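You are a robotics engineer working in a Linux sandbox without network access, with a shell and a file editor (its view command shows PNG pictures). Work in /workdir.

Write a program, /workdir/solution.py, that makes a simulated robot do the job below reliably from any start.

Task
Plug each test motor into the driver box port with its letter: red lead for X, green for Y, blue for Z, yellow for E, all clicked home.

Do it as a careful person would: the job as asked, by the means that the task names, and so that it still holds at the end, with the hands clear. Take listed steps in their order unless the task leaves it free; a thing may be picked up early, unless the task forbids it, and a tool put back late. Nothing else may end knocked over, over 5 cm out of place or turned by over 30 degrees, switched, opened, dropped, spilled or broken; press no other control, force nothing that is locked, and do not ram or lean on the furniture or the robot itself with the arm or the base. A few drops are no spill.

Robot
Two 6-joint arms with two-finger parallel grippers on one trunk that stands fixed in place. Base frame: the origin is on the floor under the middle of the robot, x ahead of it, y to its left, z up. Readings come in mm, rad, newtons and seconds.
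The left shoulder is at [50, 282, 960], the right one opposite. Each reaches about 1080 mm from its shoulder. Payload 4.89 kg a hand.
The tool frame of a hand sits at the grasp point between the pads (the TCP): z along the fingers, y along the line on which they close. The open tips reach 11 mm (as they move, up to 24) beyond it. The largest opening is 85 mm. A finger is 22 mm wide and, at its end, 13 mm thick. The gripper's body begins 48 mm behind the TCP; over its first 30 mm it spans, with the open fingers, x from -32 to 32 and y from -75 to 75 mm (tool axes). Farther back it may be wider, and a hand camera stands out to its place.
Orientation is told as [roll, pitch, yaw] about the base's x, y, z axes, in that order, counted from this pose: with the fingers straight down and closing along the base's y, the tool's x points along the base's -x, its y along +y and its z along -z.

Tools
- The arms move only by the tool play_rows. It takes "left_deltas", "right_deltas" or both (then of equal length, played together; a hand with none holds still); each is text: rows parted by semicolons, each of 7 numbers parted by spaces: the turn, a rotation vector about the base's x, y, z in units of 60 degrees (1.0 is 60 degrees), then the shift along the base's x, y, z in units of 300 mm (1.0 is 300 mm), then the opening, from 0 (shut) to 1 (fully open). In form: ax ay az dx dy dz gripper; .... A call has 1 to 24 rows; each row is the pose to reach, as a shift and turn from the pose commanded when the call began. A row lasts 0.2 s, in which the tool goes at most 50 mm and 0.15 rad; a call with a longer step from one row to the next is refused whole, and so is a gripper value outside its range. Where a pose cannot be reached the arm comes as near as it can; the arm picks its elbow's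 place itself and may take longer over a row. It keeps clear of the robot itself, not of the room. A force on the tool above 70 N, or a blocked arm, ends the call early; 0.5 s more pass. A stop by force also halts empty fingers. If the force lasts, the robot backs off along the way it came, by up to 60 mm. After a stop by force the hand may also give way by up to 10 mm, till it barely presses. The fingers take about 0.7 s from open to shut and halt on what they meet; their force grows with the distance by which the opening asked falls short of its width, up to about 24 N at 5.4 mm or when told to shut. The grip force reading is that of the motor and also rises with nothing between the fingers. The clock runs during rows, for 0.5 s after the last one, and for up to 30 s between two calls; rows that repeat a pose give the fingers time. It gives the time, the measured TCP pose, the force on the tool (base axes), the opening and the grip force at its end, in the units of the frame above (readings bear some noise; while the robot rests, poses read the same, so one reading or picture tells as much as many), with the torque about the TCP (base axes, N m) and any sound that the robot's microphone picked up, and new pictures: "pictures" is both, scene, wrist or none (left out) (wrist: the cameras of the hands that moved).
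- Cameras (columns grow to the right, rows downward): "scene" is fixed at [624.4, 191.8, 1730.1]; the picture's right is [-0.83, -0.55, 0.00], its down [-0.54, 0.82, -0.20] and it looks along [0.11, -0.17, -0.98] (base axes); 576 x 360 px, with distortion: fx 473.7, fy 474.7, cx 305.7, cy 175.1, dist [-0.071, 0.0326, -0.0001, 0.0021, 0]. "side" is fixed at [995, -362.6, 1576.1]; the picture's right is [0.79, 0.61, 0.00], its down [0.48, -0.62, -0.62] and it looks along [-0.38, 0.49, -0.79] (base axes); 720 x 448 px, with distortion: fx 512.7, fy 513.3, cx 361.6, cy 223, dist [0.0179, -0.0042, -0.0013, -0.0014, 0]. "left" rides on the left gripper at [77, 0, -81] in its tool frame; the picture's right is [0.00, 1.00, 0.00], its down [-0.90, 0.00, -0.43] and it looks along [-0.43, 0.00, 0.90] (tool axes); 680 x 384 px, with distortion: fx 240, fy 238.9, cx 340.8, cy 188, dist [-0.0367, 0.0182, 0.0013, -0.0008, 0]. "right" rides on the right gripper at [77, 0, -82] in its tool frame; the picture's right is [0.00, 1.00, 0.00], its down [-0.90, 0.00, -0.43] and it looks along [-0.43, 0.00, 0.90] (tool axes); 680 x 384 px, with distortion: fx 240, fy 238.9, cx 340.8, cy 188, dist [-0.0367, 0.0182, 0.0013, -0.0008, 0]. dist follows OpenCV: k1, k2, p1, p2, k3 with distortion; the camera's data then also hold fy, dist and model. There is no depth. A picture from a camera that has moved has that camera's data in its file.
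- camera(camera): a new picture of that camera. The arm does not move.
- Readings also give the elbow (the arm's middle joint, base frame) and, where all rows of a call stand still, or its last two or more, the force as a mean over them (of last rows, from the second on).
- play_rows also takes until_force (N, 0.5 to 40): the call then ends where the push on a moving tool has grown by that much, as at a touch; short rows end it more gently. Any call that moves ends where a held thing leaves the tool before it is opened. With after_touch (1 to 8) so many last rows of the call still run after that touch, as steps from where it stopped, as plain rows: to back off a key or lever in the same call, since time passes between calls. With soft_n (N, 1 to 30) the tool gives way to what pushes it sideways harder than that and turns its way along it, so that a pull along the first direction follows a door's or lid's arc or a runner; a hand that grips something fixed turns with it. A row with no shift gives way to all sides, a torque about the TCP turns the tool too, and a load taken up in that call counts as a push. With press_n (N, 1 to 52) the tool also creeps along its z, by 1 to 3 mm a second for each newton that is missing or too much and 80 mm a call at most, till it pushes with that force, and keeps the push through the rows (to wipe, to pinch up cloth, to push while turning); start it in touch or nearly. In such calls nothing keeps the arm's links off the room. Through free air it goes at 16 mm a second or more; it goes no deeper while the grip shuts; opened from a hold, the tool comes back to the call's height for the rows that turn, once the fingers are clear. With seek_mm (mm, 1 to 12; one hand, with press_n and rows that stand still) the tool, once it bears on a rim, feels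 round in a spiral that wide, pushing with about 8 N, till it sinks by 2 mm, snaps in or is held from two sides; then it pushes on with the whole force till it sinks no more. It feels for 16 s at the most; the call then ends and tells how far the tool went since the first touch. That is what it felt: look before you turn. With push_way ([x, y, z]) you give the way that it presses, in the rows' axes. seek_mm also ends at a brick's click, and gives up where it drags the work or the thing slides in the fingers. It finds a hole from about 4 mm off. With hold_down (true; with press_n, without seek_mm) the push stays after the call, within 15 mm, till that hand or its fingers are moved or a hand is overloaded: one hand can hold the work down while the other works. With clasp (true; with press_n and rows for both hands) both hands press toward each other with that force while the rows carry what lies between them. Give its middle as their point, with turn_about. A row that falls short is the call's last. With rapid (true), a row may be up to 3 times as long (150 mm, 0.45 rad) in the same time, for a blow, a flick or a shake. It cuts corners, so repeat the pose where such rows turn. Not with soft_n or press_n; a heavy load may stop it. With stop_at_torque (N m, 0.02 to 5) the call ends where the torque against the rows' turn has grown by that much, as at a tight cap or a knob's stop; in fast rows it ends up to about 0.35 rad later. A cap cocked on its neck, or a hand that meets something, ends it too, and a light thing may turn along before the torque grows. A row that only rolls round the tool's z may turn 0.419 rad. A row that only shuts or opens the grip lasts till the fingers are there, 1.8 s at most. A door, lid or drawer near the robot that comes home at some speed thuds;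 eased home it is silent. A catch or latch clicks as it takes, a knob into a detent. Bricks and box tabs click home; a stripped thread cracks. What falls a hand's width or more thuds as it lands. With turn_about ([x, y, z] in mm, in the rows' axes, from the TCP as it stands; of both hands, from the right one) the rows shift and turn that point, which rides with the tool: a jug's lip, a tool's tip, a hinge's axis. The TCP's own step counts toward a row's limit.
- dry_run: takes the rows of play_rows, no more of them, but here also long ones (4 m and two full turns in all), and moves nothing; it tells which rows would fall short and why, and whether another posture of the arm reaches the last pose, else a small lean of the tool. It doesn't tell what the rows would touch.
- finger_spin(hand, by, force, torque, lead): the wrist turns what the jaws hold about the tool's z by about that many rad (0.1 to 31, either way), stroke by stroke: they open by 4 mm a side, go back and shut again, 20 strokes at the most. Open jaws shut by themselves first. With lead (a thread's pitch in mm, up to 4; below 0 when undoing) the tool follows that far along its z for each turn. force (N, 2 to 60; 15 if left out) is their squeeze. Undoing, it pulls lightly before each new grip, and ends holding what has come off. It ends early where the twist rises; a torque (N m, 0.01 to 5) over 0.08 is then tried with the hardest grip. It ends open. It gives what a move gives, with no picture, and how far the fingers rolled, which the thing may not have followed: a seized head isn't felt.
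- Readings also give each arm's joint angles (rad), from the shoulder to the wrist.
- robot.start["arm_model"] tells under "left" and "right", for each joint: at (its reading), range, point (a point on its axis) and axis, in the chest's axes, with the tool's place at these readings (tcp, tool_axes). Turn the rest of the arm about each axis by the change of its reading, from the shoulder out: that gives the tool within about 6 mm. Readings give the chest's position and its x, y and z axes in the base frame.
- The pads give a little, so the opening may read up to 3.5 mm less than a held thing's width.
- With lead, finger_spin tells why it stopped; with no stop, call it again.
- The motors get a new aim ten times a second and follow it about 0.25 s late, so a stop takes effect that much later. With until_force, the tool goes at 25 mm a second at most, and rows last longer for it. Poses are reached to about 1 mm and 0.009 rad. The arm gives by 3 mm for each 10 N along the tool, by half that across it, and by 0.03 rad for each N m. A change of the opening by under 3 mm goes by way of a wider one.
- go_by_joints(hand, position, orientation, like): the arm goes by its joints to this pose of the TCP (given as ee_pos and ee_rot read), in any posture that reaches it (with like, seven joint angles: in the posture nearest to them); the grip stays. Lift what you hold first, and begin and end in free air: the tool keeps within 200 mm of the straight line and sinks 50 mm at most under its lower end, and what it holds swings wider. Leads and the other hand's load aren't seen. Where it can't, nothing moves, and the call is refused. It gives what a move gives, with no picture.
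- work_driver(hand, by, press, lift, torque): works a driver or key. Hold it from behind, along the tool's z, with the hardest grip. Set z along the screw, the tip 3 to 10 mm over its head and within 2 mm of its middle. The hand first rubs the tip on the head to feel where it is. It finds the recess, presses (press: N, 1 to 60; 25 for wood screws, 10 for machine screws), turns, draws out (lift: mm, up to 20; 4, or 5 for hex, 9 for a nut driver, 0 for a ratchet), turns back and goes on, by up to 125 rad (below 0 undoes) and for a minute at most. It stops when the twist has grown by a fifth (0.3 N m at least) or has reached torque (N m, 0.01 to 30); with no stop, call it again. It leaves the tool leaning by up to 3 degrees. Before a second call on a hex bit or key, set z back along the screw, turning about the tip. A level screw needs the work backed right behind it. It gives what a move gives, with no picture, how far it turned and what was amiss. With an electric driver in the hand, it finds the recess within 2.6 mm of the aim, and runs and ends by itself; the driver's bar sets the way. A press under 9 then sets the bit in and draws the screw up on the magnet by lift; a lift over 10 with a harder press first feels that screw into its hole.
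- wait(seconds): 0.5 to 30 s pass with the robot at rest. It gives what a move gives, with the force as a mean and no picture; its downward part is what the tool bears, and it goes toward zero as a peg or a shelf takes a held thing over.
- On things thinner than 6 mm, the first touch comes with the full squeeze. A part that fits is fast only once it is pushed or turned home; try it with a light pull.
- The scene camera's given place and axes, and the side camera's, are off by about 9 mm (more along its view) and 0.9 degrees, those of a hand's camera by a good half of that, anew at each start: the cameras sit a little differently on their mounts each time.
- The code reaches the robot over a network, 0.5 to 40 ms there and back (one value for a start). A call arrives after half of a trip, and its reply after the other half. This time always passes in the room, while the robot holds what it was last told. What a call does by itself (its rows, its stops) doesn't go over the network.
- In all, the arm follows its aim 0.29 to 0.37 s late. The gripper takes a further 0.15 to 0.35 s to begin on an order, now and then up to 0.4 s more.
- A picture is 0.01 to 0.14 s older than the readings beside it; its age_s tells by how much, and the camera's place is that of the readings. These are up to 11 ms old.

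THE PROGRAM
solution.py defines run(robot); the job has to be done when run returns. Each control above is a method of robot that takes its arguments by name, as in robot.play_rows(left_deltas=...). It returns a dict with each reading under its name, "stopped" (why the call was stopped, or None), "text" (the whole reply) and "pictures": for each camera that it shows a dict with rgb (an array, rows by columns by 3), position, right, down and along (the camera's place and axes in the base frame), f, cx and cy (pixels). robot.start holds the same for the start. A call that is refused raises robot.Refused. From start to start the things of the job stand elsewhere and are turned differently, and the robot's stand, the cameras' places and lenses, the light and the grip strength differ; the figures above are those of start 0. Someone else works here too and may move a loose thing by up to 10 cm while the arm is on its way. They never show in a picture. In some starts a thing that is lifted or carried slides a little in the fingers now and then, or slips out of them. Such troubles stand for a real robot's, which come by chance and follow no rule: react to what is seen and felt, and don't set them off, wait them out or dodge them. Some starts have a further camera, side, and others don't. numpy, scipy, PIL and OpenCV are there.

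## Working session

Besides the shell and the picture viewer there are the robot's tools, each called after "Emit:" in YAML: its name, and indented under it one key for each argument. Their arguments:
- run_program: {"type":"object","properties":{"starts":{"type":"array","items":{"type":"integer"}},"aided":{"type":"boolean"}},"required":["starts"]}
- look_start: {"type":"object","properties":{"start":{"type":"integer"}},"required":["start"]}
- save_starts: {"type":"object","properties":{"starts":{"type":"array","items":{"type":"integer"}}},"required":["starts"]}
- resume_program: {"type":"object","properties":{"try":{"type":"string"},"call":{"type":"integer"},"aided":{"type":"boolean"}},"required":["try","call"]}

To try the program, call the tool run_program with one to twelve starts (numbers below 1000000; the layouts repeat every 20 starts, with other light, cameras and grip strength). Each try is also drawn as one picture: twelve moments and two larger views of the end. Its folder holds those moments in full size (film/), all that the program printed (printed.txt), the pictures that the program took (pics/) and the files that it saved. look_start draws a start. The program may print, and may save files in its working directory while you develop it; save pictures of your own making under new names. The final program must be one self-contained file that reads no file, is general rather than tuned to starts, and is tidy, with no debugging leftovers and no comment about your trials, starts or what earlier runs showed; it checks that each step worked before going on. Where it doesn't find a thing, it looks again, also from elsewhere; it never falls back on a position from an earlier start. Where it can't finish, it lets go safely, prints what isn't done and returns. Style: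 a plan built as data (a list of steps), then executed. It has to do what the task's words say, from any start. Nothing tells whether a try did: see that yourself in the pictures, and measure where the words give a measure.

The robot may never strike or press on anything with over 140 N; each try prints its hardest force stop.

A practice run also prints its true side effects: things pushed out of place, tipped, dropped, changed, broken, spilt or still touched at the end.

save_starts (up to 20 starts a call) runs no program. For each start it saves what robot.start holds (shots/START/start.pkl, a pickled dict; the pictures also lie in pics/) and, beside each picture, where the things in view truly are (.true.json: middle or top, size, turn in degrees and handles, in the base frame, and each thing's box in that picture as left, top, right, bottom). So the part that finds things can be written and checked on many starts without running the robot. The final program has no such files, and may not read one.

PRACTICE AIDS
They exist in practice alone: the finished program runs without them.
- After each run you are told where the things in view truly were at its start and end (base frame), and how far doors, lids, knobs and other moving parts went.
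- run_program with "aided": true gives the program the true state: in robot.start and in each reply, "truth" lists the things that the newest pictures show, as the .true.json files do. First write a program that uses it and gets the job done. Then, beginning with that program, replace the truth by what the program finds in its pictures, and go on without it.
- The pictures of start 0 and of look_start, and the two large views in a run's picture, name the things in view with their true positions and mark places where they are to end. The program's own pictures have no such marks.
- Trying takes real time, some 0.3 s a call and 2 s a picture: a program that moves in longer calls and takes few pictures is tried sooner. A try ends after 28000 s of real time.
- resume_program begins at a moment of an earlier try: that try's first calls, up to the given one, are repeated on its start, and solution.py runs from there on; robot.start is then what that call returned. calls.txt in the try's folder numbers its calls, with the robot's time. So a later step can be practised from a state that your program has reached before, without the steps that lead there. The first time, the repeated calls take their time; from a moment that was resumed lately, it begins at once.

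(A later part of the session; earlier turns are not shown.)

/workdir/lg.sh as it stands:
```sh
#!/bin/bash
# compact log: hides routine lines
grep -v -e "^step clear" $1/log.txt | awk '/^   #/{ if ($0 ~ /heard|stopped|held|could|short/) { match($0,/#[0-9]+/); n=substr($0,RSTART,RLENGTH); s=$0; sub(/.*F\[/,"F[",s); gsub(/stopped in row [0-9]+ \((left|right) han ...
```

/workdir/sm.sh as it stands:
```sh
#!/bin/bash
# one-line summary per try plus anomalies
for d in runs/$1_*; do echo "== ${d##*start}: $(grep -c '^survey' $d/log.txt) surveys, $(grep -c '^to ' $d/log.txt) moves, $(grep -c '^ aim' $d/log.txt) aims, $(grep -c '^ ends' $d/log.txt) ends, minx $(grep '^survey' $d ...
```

Emit:
run_program:
  starts: [100,101,106,108,115,116,119,102,110,111,113,105]
  aided: true

```text
start 100: the program ran to its end; ended at 478 s after 203 calls; force stops 0; side effects: none; picture: runs/015_start100/film.png
truly, at the start (base frame, mm): red motor lead middle [776.0, 141.0, 742.0]; red plug middle [826.0, 324.0, 746.0], turned -15.0 degrees; red plug middle [725.0, -42.0, 746.0], turned 165.0 degrees; green motor lead middle [702.0, 27.0, 742.0]; green plug middle [710.0, 217.0, 746.0], turned -2.0 degrees; green plug middle [694.0, -162.0, 746.0], turned 178.0 degrees; blue motor lead middle [863.0, 135.0, 742.0]; blue plug middle [865.0, 321.0, 746.0], turned -12.0 degrees; blue plug middle [875.0, -52.0, 746.0], turned 177.0 degrees; yellow motor lead middle [864.0, 91.0, 744.0]; yellow plug middle [881.0, 279.0, 746.0], turned -1.0 degrees; yellow plug middle [856.0, -96.0, 746.0], turned -178.0 degrees; flank rib middle [737.0, -303.0, 778.0], turned -90.0 degrees
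truly, at the end (base frame, mm): red motor lead middle [791.0, 29.0, 754.0]; red plug middle [880.0, 127.0, 766.0], turned -90.0 degrees; red plug middle [880.0, -80.0, 766.0], turned -90.0 degrees; green motor lead middle [792.0, 184.0, 753.0]; green plug middle [880.0, 294.0, 766.0], turned -90.0 degrees; green plug middle [880.0, 89.0, 766.0], turned -90.0 degrees; blue motor lead middle [809.0, -21.0, 757.0]; blue plug middle [880.0, 50.0, 766.0], turned -90.0 degrees; blue plug middle [880.0, -155.0, 767.0], turned -90.0 degrees; yellow motor lead middle [807.0, 87.0, 755.0]; yellow plug middle [880.0, 219.0, 766.0], turned -85.0 degrees; yellow plug middle [880.0, 12.0, 766.0], turned -90.0 degrees; flank rib middle [737.0, -303.0, 778.0], turned -90.0 degrees; chest rib middle [849.0, -303.0, 781.0], turned -90.0 degrees; neck frill middle [905.0, -307.0, 780.0], turned -90.0 degrees; loin rib middle [737.0, -395.0, 773.0], turned -90.0 degrees
All four leads are clicked home.

start 101: the program ran to its end; ended at 526 s after 227 calls; force stops 0; side effects: none; picture: runs/015_start101/film.png
truly, at the start (base frame, mm): red motor lead middle [800.0, 98.0, 742.0]; red plug middle [812.0, 288.0, 746.0], turned -3.0 degrees; red plug middle [789.0, -91.0, 746.0], turned 177.0 degrees; green motor lead middle [761.0, 160.0, 743.0]; green plug middle [732.0, 341.0, 746.0], turned 21.0 degrees; green plug middle [715.0, -20.0, 746.0], turned 151.0 degrees; blue motor lead middle [720.0, 70.0, 742.0]; blue plug middle [694.0, 258.0, 746.0], turned 5.0 degrees; blue plug middle [730.0, -117.0, 746.0], turned 174.0 degrees; yellow motor lead middle [874.0, 73.0, 742.0]; yellow plug middle [866.0, 263.0, 746.0], turned 2.0 degrees; yellow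 plug middle [881.0, -117.0, 746.0], turned -178.0 degrees; flank rib middle [737.0, -303.0, 778.0], turned -90.0 degrees; loin rib middle [737.0, -395.0, 773.0], turned -90.0 degrees; chest rib middle [849.0, -303.0, 781.0], turned -90.0 degrees; dinosaur spine middle [793.0, -425.0, 772.0], turned -90.0 degrees
truly, at the end (base frame, mm): red motor lead middle [791.0, 25.0, 752.0]; red plug middle [880.0, 127.0, 766.0], turned -90.0 degrees; red plug middle [880.0, -80.0, 766.0], turned -90.0 degrees; green motor lead middle [812.0, 166.0, 758.0]; green plug middle [880.0, 294.0, 766.0], turned -88.0 degrees; green plug middle [879.0, 89.0, 768.0], turned -91.0 degrees; blue motor lead middle [804.0, -24.0, 757.0]; blue plug middle [880.0, 51.0, 766.0], turned -92.0 degrees; blue plug middle [879.0, -154.0, 766.0], turned -93.0 degrees; yellow motor lead middle [791.0, 112.0, 753.0]; yellow plug middle [880.0, 220.0, 766.0], turned -90.0 degrees; yellow plug middle [880.0, 13.0, 767.0], turned -90.0 degrees; flank rib middle [737.0, -303.0, 778.0], turned -90.0 degrees; chest rib middle [849.0, -303.0, 781.0], turned -90.0 degrees; neck frill middle [905.0, -307.0, 780.0], turned -90.0 degrees; loin rib middle [737.0, -395.0, 773.0], turned -90.0 degrees
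All four leads are clicked home.

start 106: the program ran to its end; ended at 502 s after 213 calls; force stops 0; side effects: none; picture: runs/015_start106/film.png
truly, at the start (base frame, mm): red motor lead middle [827.0, 122.0, 742.0]; red plug middle [832.0, 312.0, 746.0], turned -1.0 degrees; red plug middle [823.0, -68.0, 746.0], turned 179.0 degrees; green motor lead middle [648.0, 102.0, 742.0]; green plug middle [663.0, 291.0, 746.0], turned -5.0 degrees; green plug middle [633.0, -88.0, 746.0], turned 175.0 degrees; blue motor lead middle [730.0, -17.0, 744.0]; blue plug middle [700.0, 166.0, 746.0], turned -3.0 degrees; blue plug middle [785.0, -197.0, 746.0], turned -167.0 degrees; yellow motor lead middle [752.0, 89.0, 742.0]; yellow plug middle [769.0, 277.0, 746.0], turned -5.0 degrees; yellow plug middle [722.0, -99.0, 746.0], turned 171.0 degrees; flank rib middle [687.0, -303.0, 778.0], turned -90.0 degrees; loin rib middle [687.0, -395.0, 773.0], turned -90.0 degrees; chest rib middle [799.0, -303.0, 781.0], turned -90.0 degrees; dinosaur spine middle [743.0, -425.0, 772.0], turned -90.0 degrees
truly, at the end (base frame, mm): red motor lead middle [741.0, 29.0, 754.0]; red plug middle [829.0, 127.0, 767.0], turned -89.0 degrees; red plug middle [830.0, -80.0, 767.0], turned -90.0 degrees; green motor lead middle [741.0, 184.0, 758.0]; green plug middle [830.0, 294.0, 767.0], turned -90.0 degrees; green plug middle [830.0, 89.0, 766.0], turned -90.0 degrees; blue motor lead middle [739.0, -47.0, 755.0]; blue plug middle [829.0, 50.0, 766.0], turned -86.0 degrees; blue plug middle [830.0, -155.0, 766.0], turned -90.0 degrees; yellow motor lead middle [740.0, 113.0, 756.0]; yellow plug middle [830.0, 220.0, 767.0], turned -90.0 degrees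; yellow plug middle [830.0, 12.0, 766.0], turned -90.0 degrees; flank rib middle [687.0, -303.0, 778.0], turned -90.0 degrees; chest rib middle [799.0, -303.0, 781.0], turned -90.0 degrees; neck frill middle [855.0, -307.0, 780.0], turned -90.0 degrees; loin rib middle [687.0, -395.0, 773.0], turned -90.0 degrees
All four leads are clicked home.

start 108: the program ran to its end; ended at 512 s after 202 calls; force stops 0; side effects: none; picture: runs/015_start108/film.png
truly, at the start (base frame, mm): red motor lead middle [862.0, 178.0, 743.0]; red plug middle [875.0, 362.0, 746.0], turned 11.0 degrees; red plug middle [765.0, 29.0, 750.0], turned 130.0 degrees; green motor lead middle [782.0, 128.0, 742.0]; green plug middle [784.0, 318.0, 746.0], turned -1.0 degrees; green plug middle [779.0, -62.0, 746.0], turned 179.0 degrees; blue motor lead middle [728.0, -3.0, 742.0]; blue plug middle [764.0, 184.0, 746.0], turned -11.0 degrees; blue plug middle [693.0, -190.0, 746.0], turned 169.0 degrees; yellow motor lead middle [832.0, 2.0, 744.0]; yellow plug middle [791.0, 180.0, 750.0], turned 27.0 degrees; yellow plug middle [808.0, -184.0, 746.0], turned 164.0 degrees; flank rib middle [737.0, -303.0, 778.0], turned -90.0 degrees; loin rib middle [737.0, -395.0, 773.0], turned -90.0 degrees
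truly, at the end (base frame, mm): red motor lead middle [791.0, 29.0, 754.0]; red plug middle [880.0, 127.0, 767.0], turned -90.0 degrees; red plug middle [880.0, -80.0, 766.0], turned -90.0 degrees; green motor lead middle [791.0, 187.0, 754.0]; green plug middle [880.0, 295.0, 767.0], turned -90.0 degrees; green plug middle [880.0, 89.0, 766.0], turned -90.0 degrees; blue motor lead middle [791.0, -44.0, 755.0]; blue plug middle [879.0, 50.0, 766.0], turned -88.0 degrees; blue plug middle [880.0, -155.0, 767.0], turned -90.0 degrees; yellow motor lead middle [790.0, 109.0, 755.0]; yellow plug middle [880.0, 220.0, 766.0], turned -89.0 degrees; yellow plug middle [880.0, 13.0, 766.0], turned -90.0 degrees; flank rib middle [737.0, -303.0, 778.0], turned -90.0 degrees; chest rib middle [849.0, -303.0, 781.0], turned -90.0 degrees; neck frill middle [905.0, -307.0, 780.0], turned -90.0 degrees; loin rib middle [737.0, -395.0, 773.0], turned -90.0 degrees
All four leads are clicked home.

start 115: the program ran to its end; ended at 510 s after 224 calls; force stops 0; side effects: none; picture: runs/015_start115/film.png
truly, at the start (base frame, mm): red motor lead middle [784.0, 155.0, 743.0]; red plug middle [781.0, 345.0, 746.0], turned 0.0 degrees; red plug middle [779.0, -34.0, 746.0], turned 176.0 degrees; green motor lead middle [840.0, -36.0, 742.0]; green plug middle [880.0, 149.0, 746.0], turned -7.0 degrees; green plug middle [803.0, -222.0, 746.0], turned 169.0 degrees; blue motor lead middle [784.0, 23.0, 742.0]; blue plug middle [761.0, 212.0, 746.0], turned 9.0 degrees; blue plug middle [799.0, -167.0, 746.0], turned -176.0 degrees; yellow motor lead middle [854.0, 26.0, 744.0]; yellow plug middle [856.0, 216.0, 746.0], turned -10.0 degrees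; yellow plug middle [861.0, -164.0, 746.0], turned 177.0 degrees; flank rib middle [737.0, -303.0, 778.0], turned -90.0 degrees; loin rib middle [737.0, -395.0, 773.0], turned -90.0 degrees; chest rib middle [849.0, -303.0, 781.0], turned -90.0 degrees; dinosaur spine middle [793.0, -425.0, 772.0], turned -90.0 degrees
truly, at the end (base frame, mm): red motor lead middle [790.0, 28.0, 757.0]; red plug middle [880.0, 127.0, 766.0], turned -90.0 degrees; red plug middle [880.0, -80.0, 766.0], turned -90.0 degrees; green motor lead middle [791.0, 187.0, 754.0]; green plug middle [880.0, 295.0, 767.0], turned -90.0 degrees; green plug middle [880.0, 89.0, 767.0], turned -90.0 degrees; blue motor lead middle [791.0, -44.0, 754.0]; blue plug middle [880.0, 50.0, 766.0], turned -90.0 degrees; blue plug middle [880.0, -155.0, 767.0], turned -90.0 degrees; yellow motor lead middle [790.0, 113.0, 754.0]; yellow plug middle [880.0, 220.0, 767.0], turned -90.0 degrees; yellow plug middle [879.0, 13.0, 767.0], turned -91.0 degrees; flank rib middle [737.0, -303.0, 778.0], turned -90.0 degrees; chest rib middle [849.0, -303.0, 781.0], turned -90.0 degrees; neck frill middle [905.0, -307.0, 780.0], turned -90.0 degrees; loin rib middle [737.0, -395.0, 773.0], turned -90.0 degrees
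All four leads are clicked home.

start 116: the program ran to its end; ended at 1395 s after 564 calls; force stops 1, the hardest at 70 N; side effects: none; picture: runs/015_start116/film.png
truly, at the start (base frame, mm): red motor lead middle [825.0, 232.0, 744.0]; red plug middle [753.0, 407.0, 746.0], turned 18.0 degrees; red plug middle [879.0, 53.0, 746.0], turned -172.0 degrees; green motor lead middle [794.0, 4.0, 743.0]; green plug middle [674.0, 122.0, 746.0], turned 71.0 degrees; green plug middle [818.0, -175.0, 746.0], turned 172.0 degrees; blue motor lead middle [811.0, 41.0, 744.0]; blue plug middle [875.0, 219.0, 746.0], turned -19.0 degrees; blue plug middle [764.0, -143.0, 746.0], turned 169.0 degrees; yellow motor lead middle [804.0, 114.0, 745.0]; yellow plug middle [864.0, 291.0, 747.0], turned -10.0 degrees; yellow plug middle [730.0, -60.0, 746.0], turned 161.0 degrees; flank rib middle [737.0, -253.0, 778.0], turned -90.0 degrees; loin rib middle [737.0, -345.0, 773.0], turned -90.0 degrees; chest rib middle [849.0, -253.0, 781.0], turned -90.0 degrees
truly, at the end (base frame, mm): red motor lead middle [807.0, 102.0, 760.0]; red plug middle [880.0, 177.0, 766.0], turned -91.0 degrees; red plug middle [880.0, -30.0, 767.0], turned -90.0 degrees; green motor lead middle [805.0, 209.0, 754.0]; green plug middle [879.0, 343.0, 766.0], turned -82.0 degrees; green plug middle [879.0, 138.0, 766.0], turned -88.0 degrees; blue motor lead middle [791.0, 104.0, 759.0]; blue plug middle [826.0, 63.0, 748.0], turned -86.0 degrees; blue plug middle [718.0, 16.0, 750.0], turned 125.0 degrees; yellow motor lead middle [790.0, 163.0, 752.0]; yellow plug middle [880.0, 270.0, 766.0], turned -90.0 degrees; yellow plug middle [880.0, 63.0, 766.0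], turned -90.0 degrees; flank rib middle [737.0, -253.0, 778.0], turned -90.0 degrees; chest rib middle [849.0, -253.0, 781.0], turned -90.0 degrees; neck frill middle [905.0, -257.0, 780.0], turned -90.0 degrees; loin rib middle [737.0, -345.0, 773.0], turned -90.0 degrees
Not done: no plug is clicked home in port Z, motor Z.

start 119: the program ran to its end; ended at 520 s after 232 calls; force stops 0; side effects: none; picture: runs/015_start119/film.png
truly, at the start (base frame, mm): red motor lead middle [780.0, 209.0, 748.0]; red plug middle [809.0, 396.0, 746.0], turned -6.0 degrees; red plug middle [727.0, 30.0, 746.0], turned 156.0 degrees; green motor lead middle [662.0, 25.0, 742.0]; green plug middle [653.0, 215.0, 746.0], turned 3.0 degrees; green plug middle [671.0, -165.0, 746.0], turned -177.0 degrees; blue motor lead middle [758.0, 146.0, 742.0]; blue plug middle [765.0, 333.0, 746.0], turned -10.0 degrees; blue plug middle [752.0, -41.0, 746.0], turned 169.0 degrees; yellow motor lead middle [810.0, 29.0, 742.0]; yellow plug middle [791.0, 218.0, 746.0], turned 5.0 degrees; yellow plug middle [829.0, -160.0, 746.0], turned -174.0 degrees; flank rib middle [687.0, -253.0, 778.0], turned -90.0 degrees; chest rib middle [799.0, -253.0, 781.0], turned -90.0 degrees; loin rib middle [687.0, -345.0, 773.0], turned -90.0 degrees; dinosaur spine middle [743.0, -375.0, 772.0], turned -90.0 degrees
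truly, at the end (base frame, mm): red motor lead middle [745.0, 87.0, 755.0]; red plug middle [830.0, 177.0, 766.0], turned -90.0 degrees; red plug middle [829.0, -30.0, 767.0], turned -90.0 degrees; green motor lead middle [741.0, 237.0, 754.0]; green plug middle [830.0, 345.0, 767.0], turned -90.0 degrees; green plug middle [830.0, 139.0, 766.0], turned -90.0 degrees; blue motor lead middle [741.0, 4.0, 753.0]; blue plug middle [830.0, 100.0, 766.0], turned -90.0 degrees; blue plug middle [830.0, -105.0, 766.0], turned -90.0 degrees; yellow motor lead middle [741.0, 156.0, 756.0]; yellow plug middle [830.0, 270.0, 767.0], turned -90.0 degrees; yellow plug middle [830.0, 63.0, 766.0], turned -90.0 degrees; flank rib middle [687.0, -253.0, 778.0], turned -90.0 degrees; chest rib middle [799.0, -253.0, 781.0], turned -90.0 degrees; neck frill middle [855.0, -257.0, 780.0], turned -90.0 degrees; loin rib middle [687.0, -345.0, 773.0], turned -90.0 degrees
All four leads are clicked home.

start 102: the program ran to its end; ended at 488 s after 207 calls; force stops 0; side effects: none; picture: runs/015_start102/film.png
truly, at the start (base frame, mm): red motor lead middle [816.0, 168.0, 742.0]; red plug middle [800.0, 357.0, 746.0], turned 6.0 degrees; red plug middle [822.0, -21.0, 746.0], turned -179.0 degrees; green motor lead middle [650.0, 141.0, 742.0]; green plug middle [642.0, 331.0, 746.0], turned 3.0 degrees; green plug middle [659.0, -49.0, 746.0], turned -177.0 degrees; blue motor lead middle [696.0, 73.0, 742.0]; blue plug middle [701.0, 263.0, 746.0], turned -2.0 degrees; blue plug middle [691.0, -117.0, 746.0], turned 178.0 degrees; yellow motor lead middle [790.0, 100.0, 742.0]; yellow plug middle [768.0, 288.0, 746.0], turned 8.0 degrees;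 yellow plug middle [806.0, -89.0, 746.0], turned -177.0 degrees; flank rib middle [687.0, -253.0, 778.0], turned -90.0 degrees; loin rib middle [687.0, -345.0, 773.0], turned -90.0 degrees; chest rib middle [799.0, -253.0, 781.0], turned -90.0 degrees
truly, at the end (base frame, mm): red motor lead middle [740.0, 78.0, 754.0]; red plug middle [830.0, 177.0, 767.0], turned -90.0 degrees; red plug middle [830.0, -30.0, 766.0], turned -90.0 degrees; green motor lead middle [741.0, 233.0, 755.0]; green plug middle [830.0, 345.0, 766.0], turned -90.0 degrees; green plug middle [830.0, 138.0, 766.0], turned -90.0 degrees; blue motor lead middle [742.0, 8.0, 755.0]; blue plug middle [830.0, 101.0, 766.0], turned -90.0 degrees; blue plug middle [830.0, -105.0, 767.0], turned -90.0 degrees; yellow motor lead middle [740.0, 164.0, 754.0]; yellow plug middle [830.0, 270.0, 767.0], turned -90.0 degrees; yellow plug middle [830.0, 63.0, 766.0], turned -90.0 degrees; flank rib middle [687.0, -253.0, 778.0], turned -90.0 degrees; chest rib middle [799.0, -253.0, 781.0], turned -90.0 degrees; neck frill middle [855.0, -257.0, 780.0], turned -90.0 degrees; loin rib middle [687.0, -345.0, 773.0], turned -90.0 degrees
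All four leads are clicked home.

start 110: the program ran to its end; ended at 886 s after 390 calls; force stops 0; side effects: none; picture: runs/015_start110/film.png
truly, at the start (base frame, mm): red motor lead middle [792.0, -2.0, 742.0]; red plug middle [747.0, 178.0, 746.0], turned 4.0 degrees; red plug middle [830.0, -182.0, 746.0], turned 179.0 degrees; green motor lead middle [665.0, -17.0, 742.0]; green plug middle [644.0, 172.0, 746.0], turned 6.0 degrees; green plug middle [687.0, -206.0, 746.0], turned -174.0 degrees; blue motor lead middle [727.0, 157.0, 742.0]; blue plug middle [741.0, 346.0, 746.0], turned -4.0 degrees; blue plug middle [712.0, -33.0, 746.0], turned 176.0 degrees; yellow motor lead middle [801.0, -21.0, 744.0]; yellow plug middle [804.0, 168.0, 746.0], turned 1.0 degrees; yellow plug middle [792.0, -211.0, 746.0], turned 178.0 degrees; flank rib middle [687.0, -303.0, 778.0], turned -90.0 degrees; loin rib middle [687.0, -395.0, 773.0], turned -90.0 degrees; chest rib middle [799.0, -303.0, 781.0], turned -90.0 degrees; dinosaur spine middle [743.0, -425.0, 772.0], turned -90.0 degrees
truly, at the end (base frame, mm): red motor lead middle [742.0, 32.0, 753.0]; red plug middle [829.0, 126.0, 767.0], turned -88.0 degrees; red plug middle [829.0, -80.0, 767.0], turned -90.0 degrees; green motor lead middle [741.0, 180.0, 756.0]; green plug middle [830.0, 295.0, 767.0], turned -89.0 degrees; green plug middle [830.0, 89.0, 766.0], turned -90.0 degrees; blue motor lead middle [741.0, -44.0, 755.0]; blue plug middle [830.0, 51.0, 766.0], turned -90.0 degrees; blue plug middle [829.0, -155.0, 767.0], turned -90.0 degrees; yellow motor lead middle [680.0, 59.0, 746.0]; yellow plug middle [694.0, 245.0, 746.0], turned 7.0 degrees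; yellow plug middle [637.0, -126.0, 746.0], turned 165.0 degrees; flank rib middle [687.0, -303.0, 778.0], turned -90.0 degrees; chest rib middle [799.0, -303.0, 781.0], turned -90.0 degrees; neck frill middle [855.0, -307.0, 780.0], turned -90.0 degrees; loin rib middle [687.0, -395.0, 773.0], turned -90.0 degrees
Not done: no plug is clicked home in port E, motor E.

start 111: the program ran to its end; ended at 956 s after 412 calls; force stops 0; side effects: none; picture: runs/015_start111/film.png
truly, at the start (base frame, mm): red motor lead middle [835.0, 122.0, 744.0]; red plug middle [778.0, 302.0, 746.0], turned 14.0 degrees; red plug middle [881.0, -60.0, 746.0], turned -172.0 degrees; green motor lead middle [715.0, 74.0, 742.0]; green plug middle [725.0, 264.0, 746.0], turned -6.0 degrees; green plug middle [720.0, -115.0, 746.0], turned -177.0 degrees; blue motor lead middle [726.0, 145.0, 744.0]; blue plug middle [701.0, 331.0, 746.0], turned 3.0 degrees; blue plug middle [741.0, -42.0, 746.0], turned 175.0 degrees; yellow motor lead middle [847.0, 139.0, 742.0]; yellow plug middle [837.0, 325.0, 746.0], turned 10.0 degrees; yellow plug middle [838.0, -50.0, 746.0], turned -178.0 degrees; flank rib middle [737.0, -303.0, 778.0], turned -90.0 degrees; chest rib middle [849.0, -303.0, 781.0], turned -90.0 degrees; loin rib middle [737.0, -395.0, 773.0], turned -90.0 degrees; neck frill middle [905.0, -307.0, 780.0], turned -90.0 degrees
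truly, at the end (base frame, mm): red motor lead middle [794.0, 31.0, 752.0]; red plug middle [880.0, 126.0, 766.0], turned -89.0 degrees; red plug middle [880.0, -80.0, 766.0], turned -92.0 degrees; green motor lead middle [793.0, 179.0, 754.0]; green plug middle [880.0, 294.0, 767.0], turned -90.0 degrees; green plug middle [880.0, 89.0, 766.0], turned -91.0 degrees; blue motor lead middle [791.0, -44.0, 754.0]; blue plug middle [880.0, 51.0, 767.0], turned -90.0 degrees; blue plug middle [880.0, -155.0, 766.0], turned -90.0 degrees; yellow motor lead middle [802.0, 90.0, 756.0]; yellow plug middle [880.0, 219.0, 766.0], turned -89.0 degrees; yellow plug middle [880.0, 12.0, 767.0], turned -90.0 degrees; flank rib middle [737.0, -303.0, 778.0], turned -90.0 degrees; chest rib middle [849.0, -303.0, 781.0], turned -90.0 degrees; neck frill middle [905.0, -307.0, 780.0], turned -90.0 degrees; loin rib middle [737.0, -395.0, 773.0], turned -90.0 degrees
The step to save the green lead broke off: row 1 steps farther than a row can; nothing moved
Traceback (most recent call last):
  File "solution.py", line 1153, in do
    done = {"save": self.save, "park": self.park, "free": self.free, "plug": self.plug_in}[step.action](step)
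  File "solution.py", line 1175, in save
    self.survey()
    ~~~~~~~~~~~^^
  File "solution.py", line 1048, in survey
    views = view_from(self.arms, place(0, 0, 0), pose)
  File "solution.py", line 972, in view_from
    if all(arms.move(goals, rest=2, pictures=pictures) for _ in range(2)):
       ~~~^^^^^^^^^^^^^^^^^^^^^^^^^^^^^^^^^^^^^^^^^^^^^^^^^^^^^^^^^^^^^^^
  File "solution.py", line 972, in <genexpr>
    if all(arms.move(goals, rest=2, pictures=pictures) for _ in range(2)):
           ~~~~~~~~~^^^^^^^^^^^^^^^^^^^^^^^^^^^^^^^^^^
  File "solution.py", line 646, in move
    self.reply = self.robot.play_rows(**rows, **wanted)
                 ~~~~~~~~~~~~~~~~~~~~^^^^^^^^^^^^^^^^^^
Refused: row 1 steps farther than a row can; nothing moved
All four leads are clicked home.

start 113: the program ran to its end; ended at 458 s after 182 calls; force stops 0; side effects: none; picture: runs/015_start113/film.png
truly, at the start (base frame, mm): red motor lead middle [764.0, 198.0, 742.0]; red plug middle [788.0, 387.0, 746.0], turned -7.0 degrees; red plug middle [742.0, 10.0, 746.0], turned 175.0 degrees; green motor lead middle [667.0, 128.0, 742.0]; green plug middle [659.0, 318.0, 746.0], turned 1.0 degrees; green plug middle [677.0, -62.0, 746.0], turned -177.0 degrees; blue motor lead middle [718.0, 33.0, 742.0]; blue plug middle [679.0, 219.0, 746.0], turned 11.0 degrees; blue plug middle [756.0, -153.0, 746.0], turned -168.0 degrees; yellow motor lead middle [812.0, 9.0, 742.0]; yellow plug middle [804.0, 199.0, 746.0], turned 2.0 degrees; yellow plug middle [820.0, -181.0, 746.0], turned -178.0 degrees; flank rib middle [687.0, -303.0, 778.0], turned -90.0 degrees; loin rib middle [687.0, -395.0, 773.0], turned -90.0 degrees; chest rib middle [799.0, -303.0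, 781.0], turned -90.0 degrees; dinosaur spine middle [743.0, -425.0, 772.0], turned -90.0 degrees
truly, at the end (base frame, mm): red motor lead middle [741.0, 32.0, 755.0]; red plug middle [829.0, 127.0, 767.0], turned -91.0 degrees; red plug middle [830.0, -80.0, 767.0], turned -90.0 degrees; green motor lead middle [741.0, 184.0, 756.0]; green plug middle [830.0, 295.0, 767.0], turned -90.0 degrees; green plug middle [830.0, 89.0, 766.0], turned -90.0 degrees; blue motor lead middle [741.0, -45.0, 754.0]; blue plug middle [830.0, 51.0, 767.0], turned -90.0 degrees; blue plug middle [830.0, -155.0, 766.0], turned -90.0 degrees; yellow motor lead middle [741.0, 111.0, 754.0]; yellow plug middle [829.0, 219.0, 767.0], turned -89.0 degrees; yellow plug middle [830.0, 13.0, 766.0], turned -90.0 degrees; flank rib middle [687.0, -303.0, 778.0], turned -90.0 degrees; chest rib middle [799.0, -303.0, 781.0], turned -90.0 degrees; neck frill middle [855.0, -307.0, 780.0], turned -90.0 degrees; loin rib middle [687.0, -395.0, 773.0], turned -90.0 degrees
All four leads are clicked home.

start 105: the program ran to its end; ended at 383 s after 159 calls; force stops 0; side effects: none; picture: runs/015_start105/film.png
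truly, at the start (base frame, mm): red motor lead middle [771.0, 135.0, 742.0]; red plug middle [747.0, 324.0, 746.0], turned 7.0 degrees; red plug middle [794.0, -53.0, 746.0], turned -173.0 degrees; green motor lead middle [705.0, -52.0, 742.0]; green plug middle [716.0, 138.0, 746.0], turned -3.0 degrees; green plug middle [694.0, -242.0, 746.0], turned 177.0 degrees; blue motor lead middle [726.0, 10.0, 742.0]; blue plug middle [735.0, 199.0, 746.0], turned -3.0 degrees; blue plug middle [717.0, -180.0, 746.0], turned 177.0 degrees; yellow motor lead middle [834.0, 46.0, 742.0]; yellow plug middle [840.0, 236.0, 746.0], turned -2.0 degrees; yellow plug middle [829.0, -144.0, 746.0], turned 178.0 degrees; flank rib middle [737.0, -303.0, 778.0], turned -90.0 degrees; loin rib middle [737.0, -395.0, 773.0], turned -90.0 degrees
truly, at the end (base frame, mm): red motor lead middle [791.0, 32.0, 759.0]; red plug middle [880.0, 126.0, 767.0], turned -89.0 degrees; red plug middle [880.0, -80.0, 767.0], turned -90.0 degrees; green motor lead middle [793.0, 178.0, 757.0]; green plug middle [880.0, 294.0, 767.0], turned -89.0 degrees; green plug middle [880.0, 89.0, 766.0], turned -91.0 degrees; blue motor lead middle [791.0, -45.0, 754.0]; blue plug middle [880.0, 51.0, 766.0], turned -90.0 degrees; blue plug middle [880.0, -155.0, 767.0], turned -90.0 degrees; yellow motor lead middle [791.0, 112.0, 753.0]; yellow plug middle [880.0, 220.0, 767.0], turned -90.0 degrees; yellow plug middle [880.0, 13.0, 766.0], turned -90.0 degrees; flank rib middle [737.0, -303.0, 778.0], turned -90.0 degrees; chest rib middle [849.0, -303.0, 781.0], turned -90.0 degrees; neck frill middle [905.0, -307.0, 780.0], turned -90.0 degrees; loin rib middle [737.0, -395.0, 773.0], turned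 -90.0 degrees
All four leads are clicked home.
```

```bash
cd /workdir && ./sm.sh 015
```

```text
== 100: 14 surveys, 5 moves, 8 aims, 2 ends, minx -205 | All four leads are clicked home.
== 101: 17 surveys, 7 moves, 8 aims, 3 ends, minx -210 | All four leads are clicked home.
  MISMATCH green (-171.4 -78.8 6.0|-86 0 0)
  MISMATCH green (-13.2 19.4 28.5|-1 7 0)
== 102: 16 surveys, 6 moves, 8 aims, 2 ends, minx -209 | All four leads are clicked home.
== 105: 11 surveys, 2 moves, 8 aims, 0 ends, minx -216 | All four leads are clicked home.
== 106: 17 surveys, 7 moves, 8 aims, 2 ends, minx -206 | All four leads are clicked home.
  MISMATCH green (-175.2 217.3 5.7|85 0 0)
 cable ('left', '(-161.0 -16.0 0.5|-52 0 0)', 18.0, 1.79, '(-191.9 23.2 14.5|-52 0 0)')
 cable None
== 108: 16 surveys, 6 moves, 8 aims, 1 ends, minx -203 | All four leads are clicked home.
== 110: 34 surveys, 13 moves, 6 aims, 8 ends, minx -215 | Not done: no plug is clicked home in port E, motor E.
  MISMATCH blue (-192.9 -194.9 5.7|-93 0 0)
  MISMATCH blue (-191.6 -194.0 5.7|-96 0 0)
  MISMATCH blue (-192.7 -197.0 5.7|-81 0 0)
 cable None
  MISMATCH blue (-192.8 -197.0 5.7|-80 0 0)
  MISMATCH yellow (-193.8 -286.0 7.3|-96 8 0)
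 cable ('left', '(-215.4 -143.0 0.5|-82 0 0)', 18.0, 2.82, '(-197.9 -85.6 14.5|-107 0 0)')
   #170 F[-0.2 -4.2 -2.2] o22.4   ['left hand out of reach, approached as far as the arm can: row 7 (row 7: the arm would meet the
== 111: 33 surveys, 17 moves, 9 aims, 1 ends, minx -214 | All four leads are clicked home.
 cable ('right', '(-115.4 -41.9 0.5|-60 0 0)', 18.0, 4.66, '(-96.1 -251.0 14.5|-85 0 0)')
   #65 F[-0.7  0.6  0.6] o16.1   ['heard: pop']
  MISMATCH yellow (-203.1 -377.3 5.5|-59 0 0)
 cable ('right', '(-116.3 -152.6 0.5|80 0 0)', 18.0, 8.69, '(-134.0 -251.0 14.5|80 0 0)')
  MISMATCH yellow (-204.1 -378.3 5.5|-60 0 0)
   #84 F[-1.   0.5  0.5] o16.0   ['left hand out of reach, approached as far as the arm can: row 3 (row 3: the arm would meet the 
  MISMATCH yellow (-204.7 -379.1 5.5|-66 0 0)
step save green None
== 113: 14 surveys, 5 moves, 8 aims, 1 ends, minx -217 | All four leads are clicked home.
  MISMATCH red (-194.5 316.7 5.7|89 0 0)
== 115: 17 surveys, 7 moves, 8 aims, 1 ends, minx -219 | All four leads are clicked home.
step save red None
== 116: 50 surveys, 28 moves, 7 aims, 12 ends, minx -225 | Not done: no plug is clicked home in port Z, motor Z.
step save green None
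 cable None
  MISMATCH green (-12.8 20.3 27.8|-3 3 0)
step save blue None
  MISMATCH green (-12.8 20.3 27.8|-4 3 0)
  MISMATCH green (-12.8 20.3 27.7|-4 2 0)
  MISMATCH blue (-170.7 -61.7 6.6|-94 0 0)
  MISMATCH blue (-171.5 -61.7 6.6|-97 0 0)
== 119: 16 surveys, 6 moves, 9 aims, 1 ends, minx -214 | All four leads are clicked home.
 sides None
```

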